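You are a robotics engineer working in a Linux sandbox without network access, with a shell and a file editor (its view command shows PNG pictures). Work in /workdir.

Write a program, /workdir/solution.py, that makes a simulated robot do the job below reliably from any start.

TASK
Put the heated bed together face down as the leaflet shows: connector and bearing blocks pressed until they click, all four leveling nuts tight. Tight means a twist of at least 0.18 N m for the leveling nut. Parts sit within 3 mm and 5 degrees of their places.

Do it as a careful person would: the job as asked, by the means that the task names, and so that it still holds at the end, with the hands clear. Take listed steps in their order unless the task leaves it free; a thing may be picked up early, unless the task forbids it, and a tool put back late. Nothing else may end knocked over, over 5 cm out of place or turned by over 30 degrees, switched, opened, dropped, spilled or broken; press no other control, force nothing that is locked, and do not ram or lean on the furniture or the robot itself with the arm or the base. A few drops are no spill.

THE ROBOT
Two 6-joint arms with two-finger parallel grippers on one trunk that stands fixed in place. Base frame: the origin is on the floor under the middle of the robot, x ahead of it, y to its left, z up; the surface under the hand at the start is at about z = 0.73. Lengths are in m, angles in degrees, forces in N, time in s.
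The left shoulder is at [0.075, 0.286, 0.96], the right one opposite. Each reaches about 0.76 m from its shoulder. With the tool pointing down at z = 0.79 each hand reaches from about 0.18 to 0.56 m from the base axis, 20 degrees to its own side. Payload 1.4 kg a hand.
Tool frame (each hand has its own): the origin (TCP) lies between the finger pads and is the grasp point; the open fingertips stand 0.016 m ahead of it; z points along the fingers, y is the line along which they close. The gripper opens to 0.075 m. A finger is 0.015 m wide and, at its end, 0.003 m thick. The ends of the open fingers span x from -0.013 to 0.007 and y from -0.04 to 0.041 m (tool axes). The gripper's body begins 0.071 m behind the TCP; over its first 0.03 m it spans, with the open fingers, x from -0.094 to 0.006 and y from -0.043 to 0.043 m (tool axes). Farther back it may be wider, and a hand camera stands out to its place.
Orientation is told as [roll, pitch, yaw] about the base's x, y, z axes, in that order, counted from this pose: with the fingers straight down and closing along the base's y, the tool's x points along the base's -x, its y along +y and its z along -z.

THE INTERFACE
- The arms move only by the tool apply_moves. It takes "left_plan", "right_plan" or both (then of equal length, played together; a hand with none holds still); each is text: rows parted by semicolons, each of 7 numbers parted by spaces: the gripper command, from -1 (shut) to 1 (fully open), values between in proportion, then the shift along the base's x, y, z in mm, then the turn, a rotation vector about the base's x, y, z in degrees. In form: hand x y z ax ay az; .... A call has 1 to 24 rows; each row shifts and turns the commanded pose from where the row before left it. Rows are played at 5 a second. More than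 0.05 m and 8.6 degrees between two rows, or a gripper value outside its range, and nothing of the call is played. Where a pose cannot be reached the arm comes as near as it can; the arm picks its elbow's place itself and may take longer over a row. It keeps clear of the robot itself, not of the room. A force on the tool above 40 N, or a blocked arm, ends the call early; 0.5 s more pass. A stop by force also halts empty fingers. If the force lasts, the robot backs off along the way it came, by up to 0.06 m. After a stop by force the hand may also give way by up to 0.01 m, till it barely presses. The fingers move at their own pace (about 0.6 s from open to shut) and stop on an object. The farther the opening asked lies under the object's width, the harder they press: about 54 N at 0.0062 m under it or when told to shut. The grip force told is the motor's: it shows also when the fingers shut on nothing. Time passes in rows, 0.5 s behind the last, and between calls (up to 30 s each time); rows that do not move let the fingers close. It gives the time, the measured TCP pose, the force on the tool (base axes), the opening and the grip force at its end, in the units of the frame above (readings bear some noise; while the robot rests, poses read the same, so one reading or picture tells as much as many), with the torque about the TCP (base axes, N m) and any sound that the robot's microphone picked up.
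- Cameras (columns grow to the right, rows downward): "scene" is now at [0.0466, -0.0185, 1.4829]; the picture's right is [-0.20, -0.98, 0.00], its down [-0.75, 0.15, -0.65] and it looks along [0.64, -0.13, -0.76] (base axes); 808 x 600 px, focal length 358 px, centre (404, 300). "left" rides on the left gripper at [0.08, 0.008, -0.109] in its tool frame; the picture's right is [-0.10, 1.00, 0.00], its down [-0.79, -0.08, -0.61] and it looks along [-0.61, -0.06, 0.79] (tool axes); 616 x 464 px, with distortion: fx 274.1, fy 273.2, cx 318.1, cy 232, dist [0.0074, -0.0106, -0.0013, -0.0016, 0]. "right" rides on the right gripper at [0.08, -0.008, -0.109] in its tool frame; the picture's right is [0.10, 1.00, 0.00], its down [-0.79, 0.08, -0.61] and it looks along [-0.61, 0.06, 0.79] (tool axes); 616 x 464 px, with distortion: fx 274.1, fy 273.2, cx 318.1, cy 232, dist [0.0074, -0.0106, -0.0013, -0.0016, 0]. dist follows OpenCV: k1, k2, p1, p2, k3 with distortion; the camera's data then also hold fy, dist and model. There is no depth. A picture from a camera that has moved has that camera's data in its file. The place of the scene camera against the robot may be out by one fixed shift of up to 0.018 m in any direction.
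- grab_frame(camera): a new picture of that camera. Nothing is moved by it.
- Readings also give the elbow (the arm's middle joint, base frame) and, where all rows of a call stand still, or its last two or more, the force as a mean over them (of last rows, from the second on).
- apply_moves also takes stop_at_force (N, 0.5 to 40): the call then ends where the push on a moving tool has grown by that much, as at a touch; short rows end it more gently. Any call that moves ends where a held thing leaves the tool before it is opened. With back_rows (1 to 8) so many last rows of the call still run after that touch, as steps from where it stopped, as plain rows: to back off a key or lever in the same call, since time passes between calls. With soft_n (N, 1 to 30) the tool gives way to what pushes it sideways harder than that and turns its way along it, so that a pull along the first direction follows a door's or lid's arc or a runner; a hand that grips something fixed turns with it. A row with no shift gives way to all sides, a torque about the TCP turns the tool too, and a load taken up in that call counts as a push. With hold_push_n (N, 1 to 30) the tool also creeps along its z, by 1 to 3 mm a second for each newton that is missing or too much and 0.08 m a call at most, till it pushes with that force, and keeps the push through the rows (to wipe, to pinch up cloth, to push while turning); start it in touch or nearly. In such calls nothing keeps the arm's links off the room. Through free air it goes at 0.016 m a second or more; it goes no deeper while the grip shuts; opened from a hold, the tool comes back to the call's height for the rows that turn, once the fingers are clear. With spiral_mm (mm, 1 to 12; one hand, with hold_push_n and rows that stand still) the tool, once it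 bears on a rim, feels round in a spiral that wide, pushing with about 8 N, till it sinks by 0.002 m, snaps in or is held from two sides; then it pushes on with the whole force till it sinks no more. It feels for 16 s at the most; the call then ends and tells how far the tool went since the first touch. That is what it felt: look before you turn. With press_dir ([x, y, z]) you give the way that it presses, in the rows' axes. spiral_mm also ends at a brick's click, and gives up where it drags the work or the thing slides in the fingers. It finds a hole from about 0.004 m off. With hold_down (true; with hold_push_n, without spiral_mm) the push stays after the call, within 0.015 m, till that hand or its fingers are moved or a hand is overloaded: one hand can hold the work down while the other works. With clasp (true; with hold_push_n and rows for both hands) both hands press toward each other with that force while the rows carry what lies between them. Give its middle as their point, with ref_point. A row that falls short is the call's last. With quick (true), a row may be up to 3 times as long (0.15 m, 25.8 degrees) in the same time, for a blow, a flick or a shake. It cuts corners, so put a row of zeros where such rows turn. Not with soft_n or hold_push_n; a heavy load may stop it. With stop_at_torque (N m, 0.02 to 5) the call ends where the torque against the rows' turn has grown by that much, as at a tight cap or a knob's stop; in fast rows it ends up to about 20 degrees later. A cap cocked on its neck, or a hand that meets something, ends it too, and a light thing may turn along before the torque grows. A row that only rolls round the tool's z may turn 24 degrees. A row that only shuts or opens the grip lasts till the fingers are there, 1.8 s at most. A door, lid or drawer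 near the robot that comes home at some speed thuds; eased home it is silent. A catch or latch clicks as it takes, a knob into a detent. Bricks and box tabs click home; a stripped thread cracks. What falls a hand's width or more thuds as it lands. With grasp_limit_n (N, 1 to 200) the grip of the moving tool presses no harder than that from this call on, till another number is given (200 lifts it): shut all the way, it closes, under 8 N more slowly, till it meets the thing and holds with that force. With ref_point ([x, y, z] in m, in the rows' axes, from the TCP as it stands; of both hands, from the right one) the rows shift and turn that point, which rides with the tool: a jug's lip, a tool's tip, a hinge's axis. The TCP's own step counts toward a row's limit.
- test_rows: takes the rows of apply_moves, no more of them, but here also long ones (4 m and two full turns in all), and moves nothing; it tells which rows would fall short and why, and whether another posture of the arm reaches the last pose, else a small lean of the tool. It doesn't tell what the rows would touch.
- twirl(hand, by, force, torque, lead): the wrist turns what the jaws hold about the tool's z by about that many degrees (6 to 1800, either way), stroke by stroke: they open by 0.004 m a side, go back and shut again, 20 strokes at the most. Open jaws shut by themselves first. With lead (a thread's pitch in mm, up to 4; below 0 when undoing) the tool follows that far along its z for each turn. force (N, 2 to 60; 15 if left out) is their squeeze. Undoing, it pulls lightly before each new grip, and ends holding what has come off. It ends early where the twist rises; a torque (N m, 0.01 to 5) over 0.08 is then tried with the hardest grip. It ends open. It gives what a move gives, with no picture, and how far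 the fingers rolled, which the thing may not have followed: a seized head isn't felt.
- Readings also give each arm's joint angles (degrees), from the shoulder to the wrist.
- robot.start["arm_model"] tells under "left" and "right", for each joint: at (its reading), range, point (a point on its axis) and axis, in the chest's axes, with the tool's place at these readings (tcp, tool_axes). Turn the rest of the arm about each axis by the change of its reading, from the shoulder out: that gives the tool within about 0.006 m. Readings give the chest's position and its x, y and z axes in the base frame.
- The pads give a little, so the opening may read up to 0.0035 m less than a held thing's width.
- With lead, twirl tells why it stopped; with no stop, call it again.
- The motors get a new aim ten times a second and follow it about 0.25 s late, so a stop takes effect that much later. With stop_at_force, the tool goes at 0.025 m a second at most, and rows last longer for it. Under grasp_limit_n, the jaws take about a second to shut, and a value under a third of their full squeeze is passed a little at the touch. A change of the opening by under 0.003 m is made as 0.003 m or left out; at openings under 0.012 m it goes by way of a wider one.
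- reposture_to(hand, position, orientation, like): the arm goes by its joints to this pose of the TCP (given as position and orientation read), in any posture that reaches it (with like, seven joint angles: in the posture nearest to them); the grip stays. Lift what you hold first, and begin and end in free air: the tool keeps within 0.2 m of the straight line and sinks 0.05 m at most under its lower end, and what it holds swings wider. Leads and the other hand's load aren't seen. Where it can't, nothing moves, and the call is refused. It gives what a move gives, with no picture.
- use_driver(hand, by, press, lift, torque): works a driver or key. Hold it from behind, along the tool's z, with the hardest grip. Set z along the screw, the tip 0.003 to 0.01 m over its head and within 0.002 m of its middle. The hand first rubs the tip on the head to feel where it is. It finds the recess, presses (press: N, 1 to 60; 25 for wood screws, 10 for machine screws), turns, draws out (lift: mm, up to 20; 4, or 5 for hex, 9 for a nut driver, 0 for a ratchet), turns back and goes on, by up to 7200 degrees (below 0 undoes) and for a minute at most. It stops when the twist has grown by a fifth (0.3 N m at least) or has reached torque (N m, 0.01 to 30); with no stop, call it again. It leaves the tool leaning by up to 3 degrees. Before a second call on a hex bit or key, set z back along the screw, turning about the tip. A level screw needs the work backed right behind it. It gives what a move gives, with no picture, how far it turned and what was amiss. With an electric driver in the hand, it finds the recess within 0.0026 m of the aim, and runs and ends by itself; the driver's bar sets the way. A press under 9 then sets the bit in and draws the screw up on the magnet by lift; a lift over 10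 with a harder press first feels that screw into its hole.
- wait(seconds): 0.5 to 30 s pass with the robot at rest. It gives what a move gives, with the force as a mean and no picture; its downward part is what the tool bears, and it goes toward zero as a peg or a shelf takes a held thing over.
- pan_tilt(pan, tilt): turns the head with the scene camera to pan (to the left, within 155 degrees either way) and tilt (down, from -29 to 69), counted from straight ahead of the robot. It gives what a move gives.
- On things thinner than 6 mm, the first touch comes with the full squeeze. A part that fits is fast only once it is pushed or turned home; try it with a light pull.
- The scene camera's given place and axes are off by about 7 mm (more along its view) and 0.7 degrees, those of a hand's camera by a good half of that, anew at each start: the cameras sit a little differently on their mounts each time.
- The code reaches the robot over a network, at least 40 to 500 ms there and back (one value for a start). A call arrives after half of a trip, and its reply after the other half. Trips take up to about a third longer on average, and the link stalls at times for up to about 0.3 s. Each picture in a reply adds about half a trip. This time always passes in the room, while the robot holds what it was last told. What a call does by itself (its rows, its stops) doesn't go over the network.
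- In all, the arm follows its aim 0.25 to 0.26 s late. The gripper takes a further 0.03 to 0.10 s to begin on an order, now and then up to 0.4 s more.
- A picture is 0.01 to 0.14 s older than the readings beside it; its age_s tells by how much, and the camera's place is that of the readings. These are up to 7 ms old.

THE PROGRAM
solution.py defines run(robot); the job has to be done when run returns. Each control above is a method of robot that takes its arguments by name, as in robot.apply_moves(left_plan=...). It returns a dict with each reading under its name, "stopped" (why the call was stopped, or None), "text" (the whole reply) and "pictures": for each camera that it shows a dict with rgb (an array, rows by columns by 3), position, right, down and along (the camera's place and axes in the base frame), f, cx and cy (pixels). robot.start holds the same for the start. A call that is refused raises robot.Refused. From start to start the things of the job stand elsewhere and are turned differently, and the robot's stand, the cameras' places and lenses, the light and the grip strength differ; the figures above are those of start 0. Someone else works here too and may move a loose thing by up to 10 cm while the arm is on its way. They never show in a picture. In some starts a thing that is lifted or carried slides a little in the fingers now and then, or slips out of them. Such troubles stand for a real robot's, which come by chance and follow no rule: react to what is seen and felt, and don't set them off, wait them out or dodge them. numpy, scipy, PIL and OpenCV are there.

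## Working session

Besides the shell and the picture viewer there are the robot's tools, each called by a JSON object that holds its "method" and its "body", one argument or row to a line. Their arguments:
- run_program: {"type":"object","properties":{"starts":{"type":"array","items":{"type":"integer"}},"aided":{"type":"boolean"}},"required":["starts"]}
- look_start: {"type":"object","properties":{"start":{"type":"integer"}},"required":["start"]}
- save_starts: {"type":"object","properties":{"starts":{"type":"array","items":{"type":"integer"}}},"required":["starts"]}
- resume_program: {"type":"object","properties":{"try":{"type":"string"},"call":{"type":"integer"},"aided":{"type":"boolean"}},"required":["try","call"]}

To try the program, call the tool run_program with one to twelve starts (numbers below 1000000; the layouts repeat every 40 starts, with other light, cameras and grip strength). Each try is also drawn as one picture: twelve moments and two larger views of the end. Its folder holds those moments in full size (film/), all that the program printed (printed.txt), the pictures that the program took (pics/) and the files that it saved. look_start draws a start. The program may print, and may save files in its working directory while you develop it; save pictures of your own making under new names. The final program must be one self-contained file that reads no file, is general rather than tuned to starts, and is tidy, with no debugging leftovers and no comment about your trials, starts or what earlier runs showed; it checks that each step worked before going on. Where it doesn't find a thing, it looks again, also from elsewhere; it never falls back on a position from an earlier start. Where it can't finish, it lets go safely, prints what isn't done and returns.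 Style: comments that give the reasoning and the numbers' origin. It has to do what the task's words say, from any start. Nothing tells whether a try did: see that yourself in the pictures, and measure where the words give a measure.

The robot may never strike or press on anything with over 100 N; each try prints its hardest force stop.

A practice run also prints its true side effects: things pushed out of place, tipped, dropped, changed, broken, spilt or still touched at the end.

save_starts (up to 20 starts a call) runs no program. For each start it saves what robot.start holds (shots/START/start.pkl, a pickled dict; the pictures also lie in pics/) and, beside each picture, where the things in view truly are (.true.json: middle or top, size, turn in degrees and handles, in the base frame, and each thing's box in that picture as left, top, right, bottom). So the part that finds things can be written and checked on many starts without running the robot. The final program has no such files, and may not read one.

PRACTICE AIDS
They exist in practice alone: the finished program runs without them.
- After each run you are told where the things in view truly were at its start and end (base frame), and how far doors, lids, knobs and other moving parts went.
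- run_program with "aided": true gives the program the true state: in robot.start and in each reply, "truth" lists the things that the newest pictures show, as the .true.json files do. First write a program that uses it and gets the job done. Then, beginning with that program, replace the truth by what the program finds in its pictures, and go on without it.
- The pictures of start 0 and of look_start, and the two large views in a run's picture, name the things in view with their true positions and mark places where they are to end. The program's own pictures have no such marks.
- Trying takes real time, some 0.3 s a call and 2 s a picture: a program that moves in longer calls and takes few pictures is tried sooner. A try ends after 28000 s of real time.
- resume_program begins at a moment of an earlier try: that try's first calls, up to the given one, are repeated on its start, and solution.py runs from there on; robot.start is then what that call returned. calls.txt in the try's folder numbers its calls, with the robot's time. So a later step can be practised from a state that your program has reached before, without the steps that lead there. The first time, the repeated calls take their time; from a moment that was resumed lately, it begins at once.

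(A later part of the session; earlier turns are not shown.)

```bash
cd /workdir; cat src/75_handling.py src/80_fitting.py
```

```text
# ---------------------------------------------------------------------------
# Taking and setting down. Squeezes are in N: a light one first, so that a part is
# centred rather than flipped; a firm one, in which parts do not slide; and the
# hardest, for pressing.
# ---------------------------------------------------------------------------

LIGHT, FIRM, HARDEST = 10, 35, 200
TCP = np.zeros(3)


def grips_it(arm, width):
    """The pads give by up to 3.5 mm; a part that sits askew reads a little wider."""
    return -5 * MM < arm.opening - width < 2.5 * MM


def hover_over(arm, terrain, T, opening, least):
    """Brings the open hand over T, at least that high and with 9 mm of room, which a glide's end needs."""
    heights = least + np.arange(0, 50, 4) * MM
    ways = [shifted(T, height * UP) for height in heights if arm.solve(shifted(T, height * UP), -RESERVE) is not None]
    if not ways:
        raise Trouble(f"the {arm.side} hand does not reach {T[:3, 3].round(2)}")
    travel(arm, arm.reach(ways[np.minimum(terrain.room(ways, opening), 9 * MM).argmax()]))


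def descend(arm, T, room):
    """Straight down to T. A glide may stray by some mm; with less room than that the way is made in pulses."""
    if room > 9 * MM:
        straight(arm, T, free=True)
    else:
        for height in np.arange(-arm.gap(T, TCP)[2], 3 * MM, -5 * MM):
            arm.aim(shifted(T, height * UP), TCP, (max(0.4 * room, MM), rad(3), rad(3)), (-2 * MM, 2 * MM), 4)
    settle(arm, T)


def settle(arm, T):
    arm.aim(T, TCP, (1.2 * MM, rad(2.5), rad(2.5)), (-1 * MM, 1.2 * MM), 5)


class Hold:
    """A part in a hand. seen: its pose in the hand camera's axes, which no error of the arm's model touches."""

    def __init__(self, cell, part, carry, seen):
        self.cell, self.part, self.carry, self.seen = cell, part, carry, seen
        self.arm, self.kind = carry.arm, part.kind
        self.on_tool, self.view = inverse(self.arm.tool()) @ self.arm.camera() @ seen, None

    @property
    def pose(self):
        return self.arm.tool() @ self.on_tool

    @property
    def point(self):
        return self.on_tool[:3, 3]

    def tool_for(self, T):
        return T @ inverse(self.on_tool)

    def suits(self, tool, terrain):
        """Whether the hand reaches that pose and has room there."""
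        return self.arm.solve(tool, -RESERVE) is not None and terrain.room([tool], self.carry.width)[0] > -MM

    def look(self, fresh=False, slid=False, **options):
        """Measures the part in the fingers, and the plate in the same picture. Gives the part's pose.
        fresh: the fingers have just shut on it. slid: it may have slid or swung, being carried or pressed."""
        if not grips_it(self.arm, self.carry.width):
            raise Trouble(f"the {self.kind.name} has slipped out of the fingers")
        view = self.view = self.cell.look(self.arm, [(self.kind.shape, self.pose)], **options)
        sight, expected = Sight(view, self.kind, self.cell.assembly()), view.pose @ self.seen
        closing, pinch = view.tool[:3, 1], apply(expected, self.carry.point)
        level = unit(np.cross(closing, UP))
        axes = np.array([level, closing, np.cross(level, closing)]).T  # level between the pads, across them, up
        doubt = functools.partial(spread, axes=axes, lever=apply(expected, self.kind.shape.centre) - pinch)
        T, score = expected, sight.score(expected)
        if fresh:
            T, score = refine([sight], T, doubt((0.1, 2.5, 0.5), (2, 1, 3)), reaches=(8, 6, 4, 3, 2, 1.5))
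        else:  # what lies behind the part draws its edges this way and that, so only a clear gain counts
            refit = refine([sight], T, doubt((0.05, 0.3, 0.4), (0.7, 1.5, 0.7)))
            T, score = refit if refit[1] > score + 0.05 else (T, score)
        if slid or score < FITS:
            starts = [shifted(turned(expected, rot(closing * swing), pinch), axes[:, 2] * slide)
                      for swing in rad(np.arange(-28, 29, 7)) for slide in np.arange(-9, 6.1, 0.75) * MM]
            refit = refine([sight], max(starts, key=sight.score), doubt((0.1, 0.7, 1), (1, 4, 1)))
            P('   slid?', score, refit[1], mmdeg(difference(refit[0], T))) if refit[1] > score + 0.05 else 0  #D
            T, score = refit if refit[1] > score + 0.13 else (T, score)
        shot(view, self.kind, T, f'{score:.2f} {view.on_plate}')  #D
        P('   look', score, view.on_plate, 'S' * options.get('strained', 0), 'moved', mmdeg(np.kron(np.eye(2), axes.T) @ difference(T, expected)), truth_gap(self.cell, Part(self.kind, T)))  #D
        if score < 0.15:
            raise Trouble(f"the {self.kind.name} does not sit in the fingers as it should")
        self.seen, self.part.pose = inverse(view.pose) @ T, T
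        if options.get("strained"):
            self.on_tool = self.on_tool @ inverse(expected) @ T
        else:
            self.on_tool = inverse(self.arm.tool()) @ T
        return T

    def correct(self, off, doubt):
        """A picture tells the part's distance from the camera only to some 1.5 mm. Touching something tells more:
        off is how far it was last seen from where it must be, doubt how well that is known in x, y and z (mm)."""
        ray, weights = unit(self.part.centre - self.view.eye), np.array(doubt, float) ** -2
        slide = ray * np.clip(-(ray * weights) @ off / ((ray * weights) @ ray + 1.5 ** -2), -4 * MM, 4 * MM)
        self.part.pose = shifted(self.part.pose, slide)
        self.seen = inverse(self.view.pose) @ self.part.pose
        self.on_tool = shifted(self.on_tool, self.view.tool[:3, :3].T @ slide)
        P('   depth fix', slide @ ray * 1e3, slide * 1e3)  #D

    def travel(self, tool):
        travel(self.arm, self.arm.reach(tool), apply(self.on_tool, self.kind.shape.corners))

    def lift(self, height):
        """Straight up, or down, by that much."""
        return straight(self.arm, shifted(self.arm.tool(), height * UP), 4 * MM)

    def let_go(self):
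        """Opens as far as there is room, and leaves straight upwards. The part has to be entered where it is."""
        opening, _ = Terrain(self.cell.things()).best_opening(self.arm.tool(), self.carry.width)
        self.arm.set_opening(opening)
        self.cell.hold = None
        rise(self.arm, 35 * MM)


def take(cell, part, carry):
    """Picks the part up. It is measured once more from above, as it may have been moved, and from between the
    fingers, where the camera's own place no longer matters."""
    arm, kind, part.pose = cell.use(carry.arm), part.kind, carry.start
    terrain = Terrain(cell.things())
    opening, room = terrain.best_opening(part.pose @ carry.tool, carry.width)
    arm.set_opening(opening, LIGHT)
    cell.doubtful.append(part)
    tips = hand_points(part.pose @ carry.tool, opening)[:, 2].min()
    hover_over(arm, terrain, part.pose @ carry.tool, opening, highest(kind, part.pose) + 5 * MM - tips)
    for above in (True, False):
        view = cell.look(arm)
        doubt = spread((2, 2, 0.3), (0.5, 0.5, 3)) if above else spread((1.5, 1.5, 0.1), (0.3, 0.3, 2))
        sights = [Sight(view, kind, cell.assembly())]
        starts = [part.pose, *likely_poses(sights, [part.pose[:3, :3]], part.centre, (9 if above else 5) * MM, 1)]
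        (T, score), other = (refine(sights, start, doubt) for start in starts)
        T, score = other if other[1] > score + 0.05 else (T, score)
        P('  take', kind.name, score, mmdeg(difference(T, part.pose)), view.on_plate, 'open', opening * 1e3, 'room', room * 1e3, 'gap', mmdeg(arm.gap(T @ carry.tool, TCP)), truth_gap(cell, Part(kind, T))); shot(view, kind, T, f'take {score:.2f}')  #D
        if above and score < 0.3:
            raise Trouble(f"the {kind.name} is no longer where it was")
        if score > 0.3:
            part.pose = T
        if above:
            descend(arm, part.pose @ carry.tool, room)
    settle(arm, part.pose @ carry.tool)
    arm.set_opening(0)
    arm.set_opening(0, FIRM)
    P('  shut', arm.opening * 1e3, carry.width * 1e3, arm.reading('grip_force'))  #D
    if not grips_it(arm, carry.width):
        arm.set_opening(opening)
        raise Trouble(f"the fingers did not get hold of the {kind.name}")
    cell.loose.remove(part)
    hold = cell.hold = Hold(cell, part, carry, inverse(arm.camera()) @ part.pose)
    hold.look(fresh=True)
    rise(arm, 25 * MM)
    return hold


def set_down(hold, goal):
    """Sets the part down at that pose, with the hand as it was planned, and makes sure how it came to lie."""
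    cell, arm, kind = hold.cell, hold.arm, hold.kind
    planned, terrain = goal @ hold.carry.tool, Terrain(cell.things())
    hold.travel(shifted(planned, 20 * MM * UP))
    with contextlib.suppress(Trouble):  # however it sits, this is the way to put it right
        hold.look(slid=True)
    # If the part has swung in the fingers, the hand makes up for that as far as it has room.
    swing = rotvec(hold.tool_for(goal)[:3, :3] @ planned[:3, :3].T)
    for share in (1, 0.6, 0.3, 0):
        tool = turned(planned, rot(share * swing), goal[:3, 3])
        tool = shifted(tool, (lowest(kind, goal) - lowest(kind, tool @ hold.on_tool)) * UP)
        if hold.suits(tool, terrain):
            break
    straight(arm, shifted(tool, 6 * MM * UP), 5 * MM)
    arm.aim(tool, hold.point, (3 * MM, rad(2), rad(8)), (1.5 * MM, 6 * MM), 4)
    arm.lower(3 * MM - arm.gap(tool, hold.point)[2], hold.point)
    P('  set', mmdeg(difference(hold.pose, goal)))  #D
    hold.part.pose = hold.pose
    cell.loose.append(hold.part)
    cell.doubtful.append(hold.part)
    hold.let_go()
    cell.loose.remove(hold.part)
    part = examine(cell, kind, hold.part.centre, thorough=True)
    if part is None:
        raise Trouble(f"the {kind.name} is not where it was set down")
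    return part


# ---------------------------------------------------------------------------
# Putting a part on. The holes are at most half a mm wider than their pegs, and
# cameras and pulses are good to about one; the pegs' round tips and a search
# make up the rest.
# ---------------------------------------------------------------------------

# Where to try, in steps along and across the camera's line of sight. A single picture tells least along it.
SEARCH = [(0, 0), (0, 0), (1, 0), (-1, 0), (0.5, 0.8), (0.5, -0.8), (-0.5, 0.8), (-0.5, -0.8), (2, 0), (-2, 0), (0, 0)]


def off_seat(hold, seat, **options):
    """Looks how far the part, which bears on the assembly, is from its seat."""
    hold.cell.gauge.loosen(0.4 * MM, rad(0.2))
    at = difference(hold.look(strained=True, at_plate=True, **options), hold.cell.plate @ seat)
    P('  at', sighted(hold, at), 'read', sighted(hold, difference(hold.pose, hold.cell.plate @ seat))[:3], hold.arm.reading('force'))  #D
    return at


def line_up(hold, entry, within):
    """Brings the part to where the shoulder alone lowers it to the entry, a pose on the plate, by turns looking
    and pulsing. within: the allowed miss across (mm), in lean and in turn (degrees). Gives how high it hangs."""
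    cell, arm, within = hold.cell, hold.arm, np.r_[within[0] * MM, rad(within[1:])]
    short = (cell.plate @ entry)[2, 3] + 5 * MM - hold.pose[2, 3]
    if short > 2 * MM:
        hold.lift(short)
    if arm.adrift:
        arm.anchor(arm.q)
    for left in range(3, -1, -1):
        hold.look(slid=left == 3, at_plate=True)
        if hold.view.on_plate is None and not left:
            raise Trouble("the bed plate is no longer where it was")
        target = cell.plate @ entry
        tool = hold.tool_for(target)
        if left == 3 and not hold.suits(tool, Terrain(cell.things())):
            raise Trouble(f"the {hold.kind.name} has shifted too far in the fingers")
        shoulder, gap = arm.levers(hold.point)[:, 1], difference(target, hold.pose)
        miss = shoulder * gap[2] / shoulder[2] - gap
        near = np.array([norm(miss[:2]), norm(miss[3:5]), abs(miss[5])]) < 1.3 * within
        if not left or (near.all() and -8 * MM < gap[2] < 0 and hold.view.on_plate is not None):
            P('  try', hold.arm.reply['time'], 'looks', 4 - left, 'miss', sighted(hold, miss), 'height', -gap[2] * 1e3)  #D
            return -gap[2]
        if left > 1 and (not near[1] or norm(gap[:3]) > 25 * MM):
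            # A glide strays by up to a centimetre, so it keeps well above the pegs.
            if -gap[2] < 10 * MM:
                hold.lift(gap[2] + 14 * MM)
            straight(arm, hold.tool_for(moved(target, shoulder * 14 * MM / shoulder[2])), 5 * MM)
        arm.aim(tool, hold.point, within, (1.5 * MM, 6 * MM), 7)


def start_on(hold, seat, entry, deep, pitch, within, twist=0):
    """Lowers the part here and there over its seat, and yields each time that it has gone on. All in mm and degrees.
    entry: how high over its seat it meets the peg. deep: how far it has sunk from there once it has found the way.
    pitch: the step of the search. within: as in line_up. twist: of the wobble."""
    arm, entry, deep = hold.arm, entry * MM, deep * MM
    along = hold.cell.plate[:3, :3].T @ unit((hold.pose - arm.camera())[:3, 3] * (1, 1, 0))
    for i, (ahead, aside) in enumerate(np.array(SEARCH) * pitch * MM):
        height = line_up(hold, shifted(seat, ahead * along + aside * np.cross(UP, along) + entry * UP), within)
        command = arm.lower(height + deep + 7 * MM, hold.point)  # presses with 3 to 5 N
        for size in rad([1.2, 2.5]):
            if hold.pose[2, 3] > (hold.cell.plate @ seat)[2, 3] + entry - deep - 2 * MM:
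                arm.wobble(command, size, rad(twist) + size / 2)
        at = off_seat(hold, seat)
        if norm(at[:2]) < 5 * MM and at[2] < entry - deep:
            hold.correct(at[:3], (0.8, 0.8, np.inf))
            yield
        elif norm(at[:2]) < 5 * MM and i == 0:
            hold.correct(at[:3] - entry * UP, (np.inf, np.inf, 1))
    raise Trouble(f"the {hold.kind.name} does not go on")


def slide_home(hold, seat):
    """Down the stud, 12 mm at a time, and at last 3 mm more than is left, which presses with about 2 N."""
    height = hold.part.pose[2, 3] - (hold.cell.plate @ seat)[2, 3]
    while height > 14 * MM:
        hold.lift(-12 * MM)
        height = min(off_seat(hold, seat, slid=True)[2], height - 6 * MM)
    hold.lift(-height - 3 * MM)


def press(arm, point):
    """Bears straight down at a point of the tool, harder and harder until there is a snap. True if there was one.
    Beyond some 30 N the robot takes the arm for blocked, and ends the push by itself."""
    start, heard, command = arm.q, len(arm.sounds), arm.q
    for force in range(8, 44, 7):
        command = start + arm.strain(-force * UP, point)
        going = arm.play([start + arm.strain((3 - force) * UP, point), command, command])
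        P('  press', force, going, arm.reading('force'), deg(arm.q - start), arm.sounds[heard:])  #D
        if not going or arm.sounds[heard:]:
            break
    if not arm.adrift:
        arm.play([arm.q + share * (command - arm.q) for share in (0.6, 0.3, 0)])
    return bool({"snap", "click"} & set(arm.sounds[heard:]))


# The studs' round tips end 31 mm over the plate and bear from about 29.5 mm; the relief's pin and the socket are
# 7 mm high, the carriage's pins 6 mm.

def fit_relief(hold, seat):
    """Onto the stud, then turned about that until the second hole meets its pin."""
    next(start_on(hold, seat, 29.5, 5, 1.6, (0.6, 2, 1.5)))
    next(start_on(hold, seat, 7, 3, 0, (3, 3, 1.2), 3))
    slide_home(hold, seat)


def fit_spacer(hold, seat):
    next(start_on(hold, seat, 29.5 - seat[2, 3] / MM, 5, 1.6, (0.6, 2, 30)))
    slide_home(hold, seat)


def fit_carriage(hold, seat):
    next(start_on(hold, seat, 12, 4, 1.2, (0.6, 1.5, 0.5)))
    slide_home(hold, seat)


def fit_block(hold, seat):
    hold.arm.set_opening(0, HARDEST)
    for _ in start_on(hold, seat, 6, 2, 1, (0.5, 1.5, 1.5), 1):
        if press(hold.arm, hold.point):
            return
        off_seat(hold, seat, slid=True)


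def fit_connector(hold, seat):
    """The plug (16 x 9) has 0.4 mm to spare in the socket and no chamfer, so set down flat it only rests on the rim.
    Tipped, one corner dips 1 mm into the opening from anywhere within 3 mm. That corner is drawn into the
    socket's, where the plug sinks; then it is set upright and pressed."""
    cell, arm, tries = hold.cell, hold.arm, []
    arm.set_opening(0, HARDEST)
    terrain = Terrain(cell.things())
    for corner in np.array([(x, y, 0) for x in (-1, 1) for y in (-1, 1)]):
        tipped = pose(rot(rad([-9 * corner[1], 6 * corner[0], 0])), (corner * (5.2, 1.7, 0) + 6 * UP) * MM)
        entry = seat @ tipped @ pose(p=-corner * (8, 4.5, 0) * MM)
        tool = hold.tool_for(cell.plate @ entry)
        if hold.suits(shifted(tool, -4 * MM * UP), terrain):
            tries.append((min(posture_costs(arm, tool[None])[0], 99), entry, seat[:3, :3] @ unit(corner)))
    for _, entry, towards in sorted(tries, key=lambda t: t[0])[:3] * 2:
        arm.lower(line_up(hold, entry, (0.9, 2, 1)) + 4 * MM, hold.point)
        touching, start = off_seat(hold, seat)[2], arm.q
        for side, down in ((2.5, 2), (4.5, 2.5), (3.5, 7)):  # N; the plate begins to slide at about 5 N
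            arm.wobble(start + arm.strain(side * cell.plate[:3, :3] @ towards - down * UP, hold.point), 0, rad(2))
            off_seat(hold, seat)  #D
        at = off_seat(hold, seat, slid=True)
        if at[2] < max(touching - 2 * MM, 4 * MM) and norm(at[:2]) < 4 * MM:
            upright = [moved(arm.tool() @ pose(p=hold.point), -t * at * (0, 0, 0, 1, 1, 0)) for t in eased(6)]
            down = arm.spring(-6 * UP, hold.point)
            arm.glide([arm.reach(T @ pose(p=-hold.point)) + down for T in upright])
            off_seat(hold, seat, slid=True)  #D
            if press(arm, hold.point):
                return
    raise Trouble("the connector does not go in")


def put_on(hold, seat, fit):
    """Carries the part to its seat on the plate, fits it and lets go. Gives its entry among the mounted."""
    cell = hold.cell
    pegs = max(seat[2, 3] + 7 * MM, 31 * MM * (hold.kind is not CONNECTOR))
    hold.travel(hold.tool_for(shifted(cell.plate @ seat, (pegs - seat[2, 3] + 17 * MM) * UP)))
    fit(hold, seat)
    part = Part(hold.kind, seat)
    cell.mounted.append(part)
    hold.let_go()
    cell.gauge.loosen(1 * MM, rad(0.5))
    return part


def in_place(cell, part, views=()):
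    """Whether a mounted part shows at its seat, within the 3 mm and 5 degrees of the task, in one of these
    pictures or else in one of two more."""
    views, kind = list(views), part.kind
    for i in range(len(views) + 2):
        if i == len(views):
            centre = apply(cell.plate, part.centre)
            views.append(cell.look_at(cell.nearer_arm(centre), centre, views))
        seat = cell.plate @ part.pose
        sight = Sight(views[i], kind, cell.assembly(but=part))
        T, score = refine([sight], seat, spread((0.5, 0.5, 2), (1.5, 1.5, 2)), reaches=(5, 4, 3, 2, 1.5))
        off = difference(T, seat)
        P('  in place?', kind.name, score, mmdeg(off), views[i].on_plate, truth_gap(cell, Part(kind, seat))); shot(views[i], kind, T, f'in {score:.2f}')  #D
        if score > FITS and norm(off[:3]) < 2.5 * MM and norm(off[3:6 if kind.period else 5]) < rad(4):
            return True
    return False
```

```bash
cd /workdir; cat src/85_nuts.py src/88_near.py src/90_job.py; cat dev/tools.py dev/full.py dev/skip.py; cat res.sh lg.sh build.py
```

```text
# ---------------------------------------------------------------------------
# The nuts: six turns of 0.8 mm, then tight. The tool's roll axis passes 44 mm
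# beside the fingertips, so a turn of the upright hand takes the whole arm along,
# whose friction drags the plate about. Tilted by 15 degrees, the wrist stays over
# the nut, and only its soft joints move.
# ---------------------------------------------------------------------------

NUT_WIDTH, STROKE_OPENING, THREAD_LENGTH = 38 * MM, 48 * MM, 5 * MM
TIGHT = 0.30  # N m over the wrist's own friction; the task asks 0.18, and the reading is good to about 0.05


def turn_about(arm, centre, angle, drop, **options):
    """Turns the tool about the vertical through the centre, lowering it at once by drop, as far as the arm
    reaches. Gives the angle that it tried, and whether it ran through."""
    start, way = arm.tool(), [arm.q]
    for t in eased(int(abs(angle) / rad(6.7)) + 1):
        q = arm.solve(shifted(turned(start, rot_z(angle * t), centre), -drop * min(1, 4 * t) * UP), -RESERVE)
        if q is None:
            break
        way.append(q)
    return arm.glide(way[1:] or way, **options)


def fit_nut(hold, seat):
    """Onto the stud's tip, and a first turn in the grip that carried it, so that it stays when that opens."""
    next(start_on(hold, seat, 8.5, 2.5, 1.6, (0.6, 1.5, 30)))
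    arm, centre = hold.arm, (hold.cell.plate @ seat)[:3, 3]
    turns = -rad(np.arange(0, 46, 5))
    rooms = Terrain(hold.cell.things()).room([turned(arm.tool(), rot_z(a), centre) for a in turns], NUT_WIDTH)
    turn_about(arm, centre, turns[max(np.cumprod(rooms > MM).sum() - 1, 0)], 3 * MM)


class Spanner:
    """A hand that works a mounted nut by strokes, each from the azimuth first down to last."""

    def __init__(self, cell, nut):
        self.cell, self.nut, self.terrain = cell, nut, Terrain(cell.things())
        best = (np.inf,)
        for arm, tilt in itertools.product(cell.arms.values(), rad([12, 17, 22, 27, 33])):
            azimuths = bearing(arm, self.seat) + rad(np.arange(-150, 151, 5))
            tools = np.array([self.tool(azimuth, tilt, 0) for azimuth in azimuths])
            room = self.terrain.room(tools, STROKE_OPENING)
            costs = np.where(room > 1.5 * MM, posture_costs(arm, tools) + 2 * np.exp(-room / (3 * MM)), np.inf)
            for last, n in itertools.product(range(len(costs)), range(6, 38, 2)):
                if last + n < len(costs):
                    cost = costs[last:last + n + 1].max() + 60 / n + ((tilt - rad(16)) / rad(12)) ** 2
                    best = min(best, (cost, arm, tilt, azimuths[last + n], azimuths[last]), key=lambda b: b[0])
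        if not np.isfinite(best[0]):
            raise Trouble("no hand has room to turn the leveling nut")
        _, self.arm, self.tilt, self.first, self.last = best
        self.friction = []  # the twist that was read at the ends of free strokes
        P('  spanner', self.arm.side, best[0], 'tilt', deg(self.tilt), 'az', deg(self.first - bearing(self.arm, self.seat)), deg(self.last - bearing(self.arm, self.seat)))  #D

    @property
    def seat(self):
        return apply(self.cell.plate, self.nut.pose[:3, 3])

    def tool(self, azimuth, tilt=None, height=None):
        """The fingertips reach 3.5 mm past the middle of the nut's rim, and a little less far the more the hand is
        tilted, which keeps their corners off the carriage."""
        tilt, height = tilt or self.tilt, self.nut.raised if height is None else height
        R = tool_axes(azimuth, tilt)
        return pose(R, self.seat + (height + 7.7 * MM + max(tilt - rad(17), 0) * 8 * MM) * UP - 12.5 * MM * R[:, 2])

    def azimuth(self):
        ahead = heading(self.arm.tool() @ pose(POINTING_DOWN))
        middle = (self.first + self.last) / 2
        return middle + (ahead - middle + np.pi) % (2 * np.pi) - np.pi

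    def look(self):
        """Measures the plate, which a stroke may have pushed, and how high the nut still is."""
        cell, nut = self.cell, self.nut
        cell.gauge.loosen(1.5 * MM, rad(1.5))
        view = cell.look(self.arm, at_plate=True)
        seat = cell.plate @ nut.pose
        sight = Sight(view, NUT, cell.assembly(but=nut))
        T, score = refine([sight], shifted(seat, nut.raised * UP), spread((0.3, 0.3, 1), 0.5), reaches=(6, 4, 3, 2, 1.5))
        P('  nut', self.arm.reply['time'], score, view.on_plate, mmdeg(difference(T, seat)), 'gap', mmdeg(self.arm.gap(self.tool(self.azimuth()), TCP))[:3], truth_gap(cell, Part(NUT, seat))); shot(view, NUT, T, f'{score:.2f} {view.on_plate}')  #D
        if view.on_plate is None or score < 0.25:
            raise Trouble("the leveling nut or the plate is not where it should be")
        nut.raised = float(np.clip(T[2, 3] - seat[2, 3], 0, THREAD_LENGTH + MM))

    def approach(self, azimuth):
        self.cell.use(self.arm).set_opening(STROKE_OPENING, 12)
        hover_over(self.arm, self.terrain, self.tool(azimuth), STROKE_OPENING, 14 * MM)
        self.look()
        descend(self.arm, self.tool(azimuth), 4 * MM)

    def stroke(self):
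        """Goes back open, then turns the nut on in a light grip. False if it met resistance."""
        arm, start = self.arm, self.azimuth()
        shares = eased(int(abs(self.first - start) / rad(7)) + 1)
        arm.glide([arm.reach(self.tool(start + (self.first - start) * t)) for t in shares])
        self.look()
        arm.aim(self.tool(self.first), TCP, (2 * MM, rad(3), rad(15)), (-1 * MM, 1.5 * MM), 3)
        arm.set_opening(0)
        if not grips_it(arm, NUT_WIDTH):
            raise Trouble("the fingers did not get hold of the leveling nut")
        free = turn_about(arm, self.seat, self.last - self.azimuth(), 1.5 * MM, stop_at_torque=0.12)
        P('  stroke', free, deg(self.azimuth() - self.last), arm.reading('force'), arm.reading('wrist_torque'))  #D
        if free:
            self.friction.append(arm.reading("wrist_torque")[2])
        arm.set_opening(STROKE_OPENING)
        return free

    def tighten(self):
        """Turns on by 2 degrees at a time, bearing down with 10 N so that the plate does not turn along, until
        the twist is enough. False if the stroke ends first."""
        arm, friction = self.arm, np.clip(np.median(self.friction or [0.1]), 0.04, 0.12)
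        self.look()
        settle(arm, self.tool(self.azimuth()))
        arm.set_opening(0, FIRM)
        start, tight = arm.tool(), 0
        down = arm.strain(-10 * UP, apply(inverse(start), self.seat))
        for angle in np.arange(rad(6), min(self.azimuth() - self.last, rad(100)) + rad(25), rad(2)):
            q = arm.solve(turned(start, rot_z(-angle), self.seat), -RESERVE)
            if q is None or not arm.play([q + down] * 2) or not grips_it(arm, NUT_WIDTH):
                break
            P('  twist', deg(angle), deg(difference(arm.tool(), start)[5]), arm.reading('force'), arm.reading('wrist_torque'), friction)  #D
            tight += arm.reading("wrist_torque")[2] > friction + TIGHT
            if tight == 2:  # a single reading may be noise
                break
        arm.play([arm.q + down / 2, arm.q])
        arm.set_opening(STROKE_OPENING, 12)
        return tight == 2


def screw_down(cell, nut):
    spanner = Spanner(cell, nut)
    spanner.approach(spanner.first)
    turns = 0
    while turns < 12:  # twice what the thread takes
        turns += (spanner.first - spanner.last) / (2 * np.pi)
        if spanner.stroke():
            continue
        rise(spanner.arm, 20 * MM)
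        spanner.approach(spanner.first)
        if nut.raised < 2 * MM:
            nut.tight = spanner.tighten()
            if nut.tight:
                rise(spanner.arm, 35 * MM)
                cell.gauge.loosen(2 * MM, rad(2))
                return
    raise Trouble("the leveling nut does not get tight")


# ---------------------------------------------------------------------------
# Bringing the plate near. Its studs have to be within 0.53 m of an arm's base for
# the hand to turn about them; if they are not, it is drawn closer on the board.
# ---------------------------------------------------------------------------

PLATE_CORNERS = np.array([(x, y, 0) for x in (-75, 75) for y in (-75, 75)]) * MM
WORK_POINTS = np.array([(x, y, 0) for x, y in (*STUDS, SOCKET)]) * MM


def awkwardness(T):
    """Grows as the studs get too far from the arms or too close to their stand, and as the plate leaves the
    middle, where either arm can bring parts."""
    points = apply(T, WORK_POINTS)
    far = np.min([np.linalg.norm((points - base)[:, :2], axis=1) for base in ARM_BASE.values()], axis=0)
    return (np.logaddexp(0, (far - 0.515) / 0.008) + np.exp((0.33 - points[:, 0]) / 0.015)).sum() + 6 * abs(T[1, 3])


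def swept(cell, goal):
    """The plate's poses on the way to the goal."""
    gap = difference(goal, cell.plate)
    return [moved(cell.plate, gap * t) for t in np.linspace(0, 1, int(norm(gap[:3]) / 0.03) + 3)[1:]]


def in_the_way(cell, goal):
    """The loose parts that the plate comes within 15 mm of; it swings a little as it is drawn."""
    places = [inverse(T) for T in swept(cell, goal)]
    outlines = [(part, apply(part.pose, part.kind.shape.corners)) for part in cell.loose]
    return [part for part, corners in outlines
            if any(np.abs(apply(T, corners)[:, :2]).max(1).min() < 90 * MM for T in places)]


def better_place(cell, stuck):
    """The best pose for the plate on the board, or None if it is not worth moving. stuck: parts that stay."""
    options, now = [], awkwardness(cell.plate)
    for turn, x, y in itertools.product(rad(np.arange(-45, 46, 7.5)), np.arange(-28, 29, 2), np.arange(-8, 9)):
        T = pose(rot_z(turn) @ cell.plate[:3, :3], np.r_[apply(cell.board, (0.01 * x, 0.01 * y, 0))[:2], PLATE_Z])
        if (np.abs(apply(inverse(cell.board) @ T, PLATE_CORNERS)[:, :2]) < BOARD_HALF + 8 * MM).all():
            options.append((awkwardness(T) + 1 + 4 * norm(T[:3, 3] - cell.plate[:3, 3]) + abs(turn), T))
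    best = (now, None)
    for cost, T in sorted(options, key=lambda option: option[0]):
        if cost < best[0]:
            parts = in_the_way(cell, T)
            if not any(part.kind is CARRIAGE or part in stuck for part in parts):
                best = min(best, (cost + 0.7 * len(parts), T), key=lambda b: b[0])
    P('better place', now, best[0], cell.plate[:3, 3] * 1e3, None if best[1] is None else mmdeg(difference(best[1], cell.plate)))  #D
    return best[1]


def drag_plate(cell, goal):
    """Takes the plate by a stud and draws it towards the goal, as far as one grip reaches. A stud in front is
    best, as the plate trails behind it; and its weight is borne best with the fingers closing towards its middle."""
    start, terrain, best = cell.plate, Terrain(cell.things()), (np.inf,)
    gap, axes = difference(goal, start), [tool_axes(*a) for a in itertools.product(rad(range(0, 360, 15)), rad(range(0, 40, 8)))]
    for stud in np.array([(x, y, 19) for x, y in STUDS]) * MM:
        grips = np.array([pose(R, stud - 6 * MM * R[:, 2]) for R in axes])
        outward = unit(stud * (1, 1, 0))
        costs = 1.5 * np.abs(grips[:, :3, 0] @ outward) - 1.5 * unit(gap[:3]) @ start[:3, :3] @ outward
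        costs = np.where(terrain.room(start @ grips, 35 * MM) > 4 * MM, costs, np.inf)
        for arm, share in itertools.product(cell.arms.values(), (1, 0.7, 0.4)):
            postures = [posture_costs(arm, moved(start, gap * share * t) @ grips) for t in (0, 0.5, 1)]
            total = costs + 0.5 * np.max(postures, axis=0) + 8 * (1 - share)
            best = min(best, (total.min(), arm, grips[total.argmin()], share), key=lambda b: b[0])
    if not np.isfinite(best[0]):
        raise Trouble("no hand reaches a stud of the bed plate")
    _, arm, grip, share = best
    P('drag', best[0], arm.side, share, grip[:3, 3] * 1e3, deg(angle_between(grip[:3, 2], -UP)))  #D
    cell.use(arm).set_opening(35 * MM, LIGHT)
    hover_over(arm, terrain, start @ grip, 35 * MM, 30 * MM)
    if cell.look(arm, at_plate=True).on_plate is None:
        raise Trouble("the bed plate is no longer where it was")
    start = cell.plate
    descend(arm, start @ grip, terrain.room([start @ grip], 35 * MM)[0])
    arm.set_opening(0)
    arm.set_opening(0, HARDEST)
    if arm.opening > 2 * MM:
        gap = gap * share + np.r_[9 * MM * unit(gap[:3]), 0, 0, 0]  # by so much the arm yields to the plate's drag
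        n = int(max(norm(gap[:3]) / (5 * MM), abs(gap[5]) / rad(2))) + 2
        way = [shifted(moved(start, gap * t), 3 * MM * (t < 1) * UP) @ grip for t in eased(n)]
        arm.glide([arm.reach(T) for T in way])
        T = arm.tool() @ inverse(grip)
        cell.gauge.plate = pose(rot_z(heading(T)), (*T[:2, 3], PLATE_Z))
    P('  dragged', arm.opening * 1e3, arm.reading('force'), mmdeg(difference(cell.plate, goal)))  #D
    arm.set_opening(35 * MM)
    rise(arm, 35 * MM)
    cell.gauge.loosen(8 * MM, rad(6))
    cell.check_plate()


def bring_near(cell):
    stuck = []
    for _ in range(12):
        goal = better_place(cell, stuck)
        if goal is None:
            return
        parts = in_the_way(cell, goal)
        if not parts:
            drag_plate(cell, goal)
        for part in parts:
            try:
                carry = next_carry(cell, part, reserved=[(PLATE, T) for T in swept(cell, goal)])
            except Trouble:
                stuck.append(part)
                break
            P('===== aside', part.kind.name, carry.cost, carry.arm.side, carry.goal[:3, 3] * 1e3)  #D
            set_down(take(cell, part, carry), carry.goal)


# ---------------------------------------------------------------------------
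# The job, in the leaflet's order.
# ---------------------------------------------------------------------------

class Step:
    """One part and its seat on the plate (mm). lowest: how far below or above that the hand has to have room."""

    def __init__(self, kind, place, fit, lowest=0):
        self.kind, self.seat, self.fit, self.lowest = kind, pose(p=np.array(place) * MM), fit, lowest * MM

    def part(self, cell):
        return next((p for p in cell.mounted if p.kind is self.kind and norm(p.pose[:3, 3] - self.seat[:3, 3]) < MM), None)

    def done(self, cell):
        return self.part(cell) is not None and (self.kind is not NUT or self.part(cell).tight)


STEPS = [Step(RELIEF, (*STUDS[0], 0), fit_relief),
         Step(CONNECTOR, (*SOCKET, 0), fit_connector, -2),
         Step(SHORT_SPACER, (*STUDS[0], 5), fit_spacer),
         *(Step(TALL_SPACER, (*stud, 0), fit_spacer) for stud in STUDS[1:]),
         Step(CARRIAGE, (0, 0, 18), fit_carriage),
         *(Step(BLOCK, (x, 0, 22), fit_block, -2) for x in (-22, 22)),
         *(Step(NUT, (*stud, 22), fit_nut, 3) for stud in STUDS)]
SNAPPING = (CONNECTOR, BLOCK)


def choose_carry(cell, step):
    """Of the loose parts of this kind the nearest that can go straight to the seat, else the cheapest."""
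    seat, options = cell.plate @ step.seat, []
    goals = twins(step.kind, shifted(seat, step.lowest * UP))
    parts = sorted((p for p in cell.loose if p.kind is step.kind), key=lambda p: norm(p.centre - seat[:3, 3]))
    for part in parts:
        with contextlib.suppress(Trouble):
            options.append((part, next_carry(cell, part, goals)))
            if options[-1][1].final:
                return options[-1]
    if options:
        return min(options, key=lambda option: option[1].cost)
    if not parts:
        raise Trouble(f"no {step.kind.name} is to be found")
    # A neighbour may be in the fingers' way.
    for other in sorted(cell.loose, key=lambda p: norm(p.centre - parts[0].centre))[1:3]:
        with contextlib.suppress(Trouble):
            around = [(PLATE, pose(p=parts[0].centre))]
            return other, next_carry(cell, other, reserved=around)
    raise Trouble(f"no grip brings the {step.kind.name} to its place")


def mount(cell, step):
    for _ in range(6):
        part, carry = choose_carry(cell, step)
        P('=====', carry.arm.reply['time'], part.kind.name, 'final' * carry.final, 'cost', carry.cost, carry.arm.side, 'from', part.centre * 1e3, deg(angle_between(part.pose[:3, 2], UP)), 'to', carry.goal[:3, 3] * 1e3, deg(angle_between(carry.goal[:3, 2], UP)), 'tilts', *[deg(angle_between((T @ carry.tool)[:3, 2], -UP)) for T in (carry.start, carry.goal)], carry.tool[:3, 3] * 1e3, carry.width * 1e3, deg(carry.arm.joints(carry.goal @ carry.tool)).round())  #D
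        planned_on = cell.plate
        hold = take(cell, part, carry)
        if carry.final:
            seat = shifted(inverse(planned_on) @ carry.goal, -step.lowest * UP)
            return put_on(hold, seat, step.fit)
        set_down(hold, carry.goal)
    raise Trouble(f"the {step.kind.name} cannot be got into a grip that suits its place")


def do(cell, step):
    part = step.part(cell)
    if part is None:
        part = mount(cell, step)
        if step.kind is NUT:
            part.raised = THREAD_LENGTH
        elif not in_place(cell, part, [cell.look(cell.working, at_plate=True)]) and step.kind not in SNAPPING:
            cell.mounted.remove(part)
            raise Trouble(f"the {step.kind.name} did not stay in its place")
    if step.kind is NUT:
        screw_down(cell, part)


def free_hand(cell):
    """Gets the working hand clear. What it holds goes back to where it was taken from."""
    arm, hold = cell.working, cell.hold
    if arm is None:
        return
    if hold and grips_it(arm, hold.carry.width):
        rise(arm, 40 * MM)
        set_down(hold, hold.carry.start)
    cell.hold = None
    if arm.grip < -0.9:
        arm.set_opening(arm.opening + 12 * MM)
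    rise(arm, 40 * MM)


def take_stock(cell):
    """After a mishap nothing is taken for granted: plate, mounted parts and loose parts are all looked at."""
    free_hand(cell)
    cell.check_plate()
    covered = any(part.kind is CARRIAGE for part in cell.mounted)
    for part in list(cell.mounted):
        held_fast = part.kind in SNAPPING or (part.kind is NUT and part.raised < THREAD_LENGTH / 2)
        if not held_fast and (not covered or part.kind in (CARRIAGE, NUT)):
            if not in_place(cell, Part(part.kind, shifted(part.pose, part.raised * UP))):
                cell.mounted.remove(part)
    survey(cell)


def assemble(cell):
    """Does whichever step comes first of those not done. A step may fail six times before the job is given up."""
    failures, fresh = collections.Counter(), False
    while True:
        step = next((step for step in STEPS if not step.done(cell)), None)
        try:
            if cell.board is None:
                cell.calibrate()
                survey(cell)
            elif not fresh:
                take_stock(cell)
            fresh = True
            if not cell.mounted:
                bring_near(cell)
            step = next((step for step in STEPS if not step.done(cell)), None)
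            if step is None:
                return
            checkpoint(cell, f'{STEPS.index(step):02d}')  #D
            do(cell, step)
        except (Trouble, cell.robot.Refused) as trouble:
            P('TROUBLE', trouble, cell.working and cell.working.reply['time'], where(trouble))  #D
            failures[step] += 1
            if failures[step] > 6:
                raise Trouble(str(trouble)) from trouble
            if cell.working:
                cell.mishaps.append((cell.working, cell.working.tool()))
            fresh = False


def run(robot):
    cell = Cell(robot)
    try:
        assemble(cell)
    except Trouble as trouble:
        print(f"Stopped, because {trouble}.")
        with contextlib.suppress(Trouble, robot.Refused):
            free_hand(cell)
    for arm in cell.arms.values():
        with contextlib.suppress(Trouble, robot.Refused):
            park(arm)
    left = collections.Counter(step.kind.name for step in STEPS if not step.done(cell))
    print("Not done: " + ", ".join(f"{n} x {name}" for name, n in left.items()) if left else "The heated bed is together.")
# ---- development helpers (not part of the final program)
import pickle,time,os,sys,traceback
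np.set_printoptions(precision=1,suppress=True,linewidth=250)
KEY={RELIEF:'relief',CONNECTOR:'connector',SHORT_SPACER:'short',TALL_SPACER:'tall',CARRIAGE:'carriage',BLOCK:'block',NUT:'nut'}
LOG={}; ROBOT=[None]; TRUE={}
def P(*a,file='log'):
    if file not in LOG: LOG[file]=open(file+'.txt','a')
    print(*[round(float(x),2) if isinstance(x,(float,np.floating)) else x for x in a],file=LOG[file],flush=True)
def mmdeg(d): return np.r_[d[:3]*1e3,deg(d[3:])]
def where(e): return ' '.join(f.name for f in traceback.extract_tb(e.__traceback__))
def crop(v,p,size=.08,out=130):
    w=max(int(size/v.pixel_size(p)),8); c=v.project(p)
    return cv2.resize(cv2.getRectSubPix(v.rgb,(w,w),tuple(np.clip(c,0,[615,463]))),(out,out),interpolation=cv2.INTER_CUBIC).clip(0,255)[...,::-1].astype(np.uint8).copy(),c,out/w
NSHOT=[0]
def shot(v,kind,T,name,size=None,out=260):
    im,c,s=crop(v,apply(T,kind.shape.centre),size or max(.06,kind.shape.radius*2.6),out)
    for u in (Sight(v,kind).edges(T)[1]-c)*s+(out-1)/2: cv2.circle(im,tuple((u*16).round().astype(int)),8,(0,255,255),-1,cv2.LINE_AA,4)
    n=getattr(v,'call',0); NSHOT[0]+=1
    pickle.dump((n,name,kind.name,T,v.pose,getattr(v,'tool',None),getattr(v,'opening',None),getattr(getattr(v,'arm',None),'side',None)),open('looks.pkl','ab'))
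    cv2.putText(im,f'{n} {name}',(2,12),0,.45,(255,255,255)); os.makedirs('s',exist_ok=True); cv2.imwrite(f's/{n:04d}_{NSHOT[0]%100:02d}.jpg',im)
def truth_gap(cell,part):
    r=ROBOT[0]; tag=f'#{r.calls}' if r else ''
    tr=[t for t in (r.truth if r else []) if 'size' in t]
    for t in tr:
        if t['name']=='heated bed plate': TRUE['W']=pose(rot_z(rad(t['yaw'])),(*t['centre'][:2],PLATE_Z))
    tr=[t for t in tr if KEY[part.kind] in t['name']]
    if not tr or 'W' not in TRUE: return tag
    T=TRUE['W']@inverse(cell.plate)@part.pose; c=apply(T,part.kind.shape.centre); t=min(tr,key=lambda t:norm(c-t['centre']))
    per=deg(part.kind.period) or 1
    return f"{tag} TRUE-mine {(t['centre']-c)*1e3} tilt {t['tilt']} yaw {(t['yaw']-deg(heading(T))+per/2)%per-per/2:.0f}"
class Counted:
    def __init__(s,robot): s._r=robot; s.calls=0; s.start=s.start0=robot.start; s.Refused=robot.Refused; s.last=None; s.truth=[]; s.time=0
    def __getattr__(s,n):
        f=getattr(s._r,n)
        def g(**k):
            s.calls+=1; r=s.last=f(**k); s.time=r.get('time',s.time)
            if r.get('pictures') and 'truth' in r: s.truth=r['truth']
            t=[l for l in r['text'].split('\n') if not l.startswith(('left','right','time','chest','head','stops so'))]
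            if (t or r['stopped']) and n!='grab_frame': P('TEXT',f'#{s.calls}',r.get('time'),n,t)
            return r
        return g
def named(): return {**{k.name:k for k in KINDS},**{'shape '+k.name:k.shape for k in KINDS},'rails':RAILS}
class Pk(pickle.Pickler):
    def persistent_id(s,o):
        if isinstance(o,Counted): return 'robot'
        if isinstance(o,(Kind,Shape)): return next((n for n,k in named().items() if k is o),None)
        if isinstance(o,type) and globals().get(o.__name__) is o: return 'class '+o.__name__
    def reducer_override(s,o):
        if globals().get(type(o).__name__) is type(o) and not isinstance(o,type):
            import copyreg; return copyreg._reconstructor,(type(o),object,None),o.__dict__
        return NotImplemented
def save(robot,obj,name):
    with open(f'{name}.pkl','wb') as f: Pk(f).dump((robot.calls,robot.start0,obj))
    P('SAVED',name,'call',robot.calls,'cpu',time.process_time())
def checkpoint(cell,name): save(cell.robot,cell,f'c{name}_{cell.robot.calls}')
def restore(robot,path):
    class U(pickle.Unpickler):
        def persistent_load(s,i):
            if i=='robot': return robot
            if i.startswith('class '): return globals()[i[6:]]
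            return named()[i]
    n,st,obj=U(open(path,'rb')).load()
    if robot is not None: robot.calls=n; robot.start=robot.start0=st
    return obj
def sighted(h,d):
    s=unit((h.pose[:3,3]-h.arm.camera()[:3,3])*(1,1,0)); A=np.array([s,np.cross(UP,s),UP]); return mmdeg(np.r_[A@d[:3],A@d[3:]])
def counted(robot):
    snap=Cell.snap
    def s2(c,arm):
        v=snap(c,arm); v.call=c.robot.calls; return v
    Cell.snap=s2; ROBOT[0]=Counted(robot); return ROBOT[0]
_run=run
class Enough(BaseException): pass
_checkpoint=checkpoint
SEEN=[0]
def checkpoint(cell,name):
    _checkpoint(cell,name); SEEN[0]+=1
    if int(name)>=globals().get('UNTIL',99) or cell.robot.time>globals().get('LIMIT',5000): raise Enough
def run(robot):
    try: _run(counted(robot))
    except Enough: print('enough')
    P('END',ROBOT[0].calls,ROBOT[0].time,'cpu',time.process_time())
_do=do; FAILS=collections.Counter(); SKIP=set(); _done=Step.done
Step.done=lambda s,c: STEPS.index(s) in SKIP or _done(s,c)
def do(cell,step):
    i=STEPS.index(step)
    try: _do(cell,step)
    except Exception as t:
        FAILS[i]+=1
        if not isinstance(t,Trouble): P('CRASH',traceback.format_exc())
        if (i==1 and 'not go in' in str(t)) or FAILS[i]>=(3 if i<9 else 2):
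            if i in (0,6): raise Enough
            SKIP.add(i); P('SKIP',i)
        raise Trouble(f'{t} @ {where(t)}')
#!/bin/bash
# res.sh 025_start8/c01_201.pkl UNTIL LIMIT
echo "FROM='$1'; UNTIL=${2:-99}; LIMIT=${3:-5000}" > /workdir/dev/opt.py; cd /workdir; python3 build.py tools full res opt
#!/bin/bash
grep -v "^   look\|^spots\|^examine\|^  take\|^  shut" /workdir/runs/$1/log.txt | cut -c1-${2:-200}
"""build.py final -> solution.py without lines marked #D;  build.py a b -> with them and dev/a.py, dev/b.py appended."""
import sys,glob,re
s=''.join(open(f).read() for f in sorted(glob.glob('/workdir/src/*.py')))
clean=''.join(l for l in s.splitlines(True) if not l.rstrip().endswith('#D'))
open('/workdir/dev/lib.py','w').write(clean)
if sys.argv[1:]==['final']: s=clean
else:
    for d in sys.argv[1:]: s+='\n\n'+open(f'/workdir/dev/{d}.py').read()
compile(s,'solution.py','exec'); compile(clean,'clean','exec'); open('/workdir/solution.py','w').write(s); print('built',len(s.splitlines()),'lines; long:',[i+1 for i,l in enumerate(clean.splitlines()) if len(l)>120])
```

```bash
cd /workdir; sed -n 200,216p runs/027_start39/calls.txt | cut -c1-420; echo; sed -n 272,284p runs/027_start4/calls.txt | cut -c1-420; grep -n "=====\|  set\|TROUBLE" runs/027_start39/log.txt | head -20 | cut -c1-260; cat dev/res.py; ls runs/027_start39
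```

```text
200 379.2 s apply_moves
201 379.3 s grab_frame
202 381.0 s apply_moves
203 386.7 s apply_moves
204 390.5 s apply_moves
205 390.6 s grab_frame
206 392.4 s apply_moves
207 393.6 s apply_moves
208 395.2 s apply_moves
209 396.8 s apply_moves
210 398.6 s apply_moves
211 404.0 s apply_moves
212 405.2 s apply_moves
213 408.1 s apply_moves
214 408.1 s grab_frame
215 412.3 s apply_moves
216 412.4 s grab_frame

272 567.7 s apply_moves
273 568.0 s grab_frame
274 570.1 s apply_moves
275 571.5 s apply_moves
276 572.9 s apply_moves
277 574.4 s apply_moves
278 576.0 s apply_moves
279 577.8 s apply_moves
280 579.8 s apply_moves
281 584.8 s apply_moves
282 588.9 s apply_moves
283 589.2 s grab_frame
284 594.1 s apply_moves
22:===== aside bearing block 2.1 right [ 448.1 -220.   742. ]
28:  set [-1.  -0.7 -0.6 -0.5  0.4  0.5]
35:===== 292.7 strain relief final cost 3.07 left from [355.9 163.6 748.1] 0.11 to [496.8  24.9 748. ] 0.0 tilts 17.92 18.0 [22.  19.4 18.9] 16.9 [-34.  69.  46.  49.   7.  24.]
56:===== 360.9 connector  cost 8.47 left from [385.6 246.8 747. ] 90.4 to [ 347.1 -200.1  742.5] 6.0 tilts 36.4 48.0 [ -0.  -13.4  21.9] 18.0 [-61.  52.  92. -12.  -1.  -1.]
63:  set [-0.5  3.9 -0.2  0.5  0.5  0.1]
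66:TROUBLE the connector is not where it was set down @ do do mount set_down 420.1 assemble do
76:===== 474.1 connector  cost 10.31 right from [ 328.3 -116.8  746.8] 90.09 to [331.9 115.9 742.9] 12.0 tilts 30.09 48.0 [ -0.  -14.2  20.8] 18.0 [ 56.  41. 115. -22.   2.   6.]
83:  set [-1.6 -3.5 -2.3 -0.5  0.3  0.7]
85:===== 516.1 connector final cost 2.18 right from [329.7 112.2 751.5] 0.25 to [492.9 -35.5 746. ] 0.0 tilts 18.12 18.0 [-0.  -4.2 27.8] 18.0 [ 33.  60.  62.  47. -13. -35.]
110:===== 529.9 short spacer final cost 2.37 left from [245.4 183.4 735.3] 0.06 to [495.5  25.6 753. ] 0.0 tilts 18.05 18.0 [-4.2  0.  20.3] 16.0 [-32.  57.  67.  38.  -3.  -7.]
126:===== 584.6 tall spacer final cost 1.22 right from [333.   43.7 750.6] 0.06 to [482.1 -83.3 748. ] 0.0 tilts 18.06 18.0 [-2.8  0.  20.6] 16.0 [27. 52. 80. 34.  2. 14.]
143:===== 631.1 tall spacer final cost 1.23 left from [413.3 118.8 750.8] 0.12 to [372.6 -68.7 748. ] 0.0 tilts 18.12 18.0 [-2.8  0.  20.6] 16.0 [-50.  51.  79.  32.  -7. -19.]
165:===== 719.5 tall spacer final cost 1.11 left from [403.9 334.9 750.9] 0.17 to [386.7  39.5 748. ] 0.0 tilts 5.88 6.0 [-0.6  0.  18. ] 16.0 [-38.  48.  85.  41.   0.  13.]
172:TROUBLE the tall spacer has shifted too far in the fingers @ do do mount put_on fit_spacer start_on line_up 737.8 assemble do
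174:  set [-1.4 -2.6 -1.7 -0.1  0.5 -0.2]
185:===== 813.1 tall spacer final cost 1.19 left from [400.8 333.9 749.9] 0.35 to [386.5  39.9 748. ] 0.0 tilts 12.34 12.0 [-1.9  0.  20.8] 16.0 [-39.  43.  94.  31.  -4. -15.]
201:===== 859.5 carriage final cost 1.18 left from [501.6 211.4 755.7] 0.12 to [434.1 -21.7 766. ] 0.0 tilts 17.94 18.0 [-2.8  0.  11.6] 44.0 [-40.  56.  68.  46. -17. -58.]
216:===== 825.8 bearing block final cost 1.12 right from [ 446.9 -221.   753.7] 0.71 to [436.5   0.7 768. ] 0.0 tilts 18.0 18.0 [-0.  -2.8 22.6] 26.0 [ 40.  53.  71.  46. -14. -42.]
233:===== 960.9 bearing block final cost 1.29 right from [ 388.9 -298.3  754.5] 0.5 to [429.6 -41.4 768. ] 0.0 tilts 11.78 12.0 [-0.  -1.9 22.8] 26.0 [ 35.  50.  77.  47.  -9. -37.]
251:===== 921.6 leveling nut final cost 1.81 left from [ 405.  -128.5  747.5] 0.21 to [494.3  28.1 773. ] 0.0 tilts 23.79 24.0 [-4.7  0.  20. ] 38.0 [-32.  49.  78.  29.  -3.  -7.]
def run(robot):
    global take_stock, Cell
    r=counted(robot); cell=restore(r,'/workdir/runs/'+FROM); real=take_stock; C=Cell
    def first(c):
        global take_stock; take_stock=real
    take_stock=first
    try:
        try: assemble(cell)
        except Trouble as t: print('stopped',t)
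        for arm in cell.arms.values(): park(arm)
    except Enough: print('enough')
    P('END',r.calls,r.time,'cpu',time.process_time())
c00_149.pkl
c01_191.pkl
c01_245.pkl
c02_308.pkl
c03_339.pkl
c04_369.pkl
c05_405.pkl
c05_458.pkl
c06_486.pkl
c07_529.pkl
c08_560.pkl
c09_593.pkl
c10_866.pkl
c11_1112.pkl
c12_1355.pkl
calls.txt
film
film.png
gauge.txt
glides.txt
log.txt
looks.pkl
pics
printed.txt
pulses.txt
s
solution.py
```

```bash
cd /workdir; cat > solution.py <<'E'
import cv2
def run(robot):
    for cam in ('left','right','scene'):
        r=robot.grab_frame(camera=cam)
        print(cam,[ (t['name'],t.get('centre'),t.get('tilt'),t.get('yaw')) for t in r.get('truth',[]) if 'connector' in t['name']])
    r=robot.wait(seconds=2)
    print(r['text'])
    for cam in ('left',):
        r=robot.grab_frame(camera=cam)
        print(cam,[ (t['name'],t.get('centre'),t.get('tilt'),t.get('yaw')) for t in r.get('truth',[]) if 'connector' in t['name']])
E
```

```text
(no output)
```

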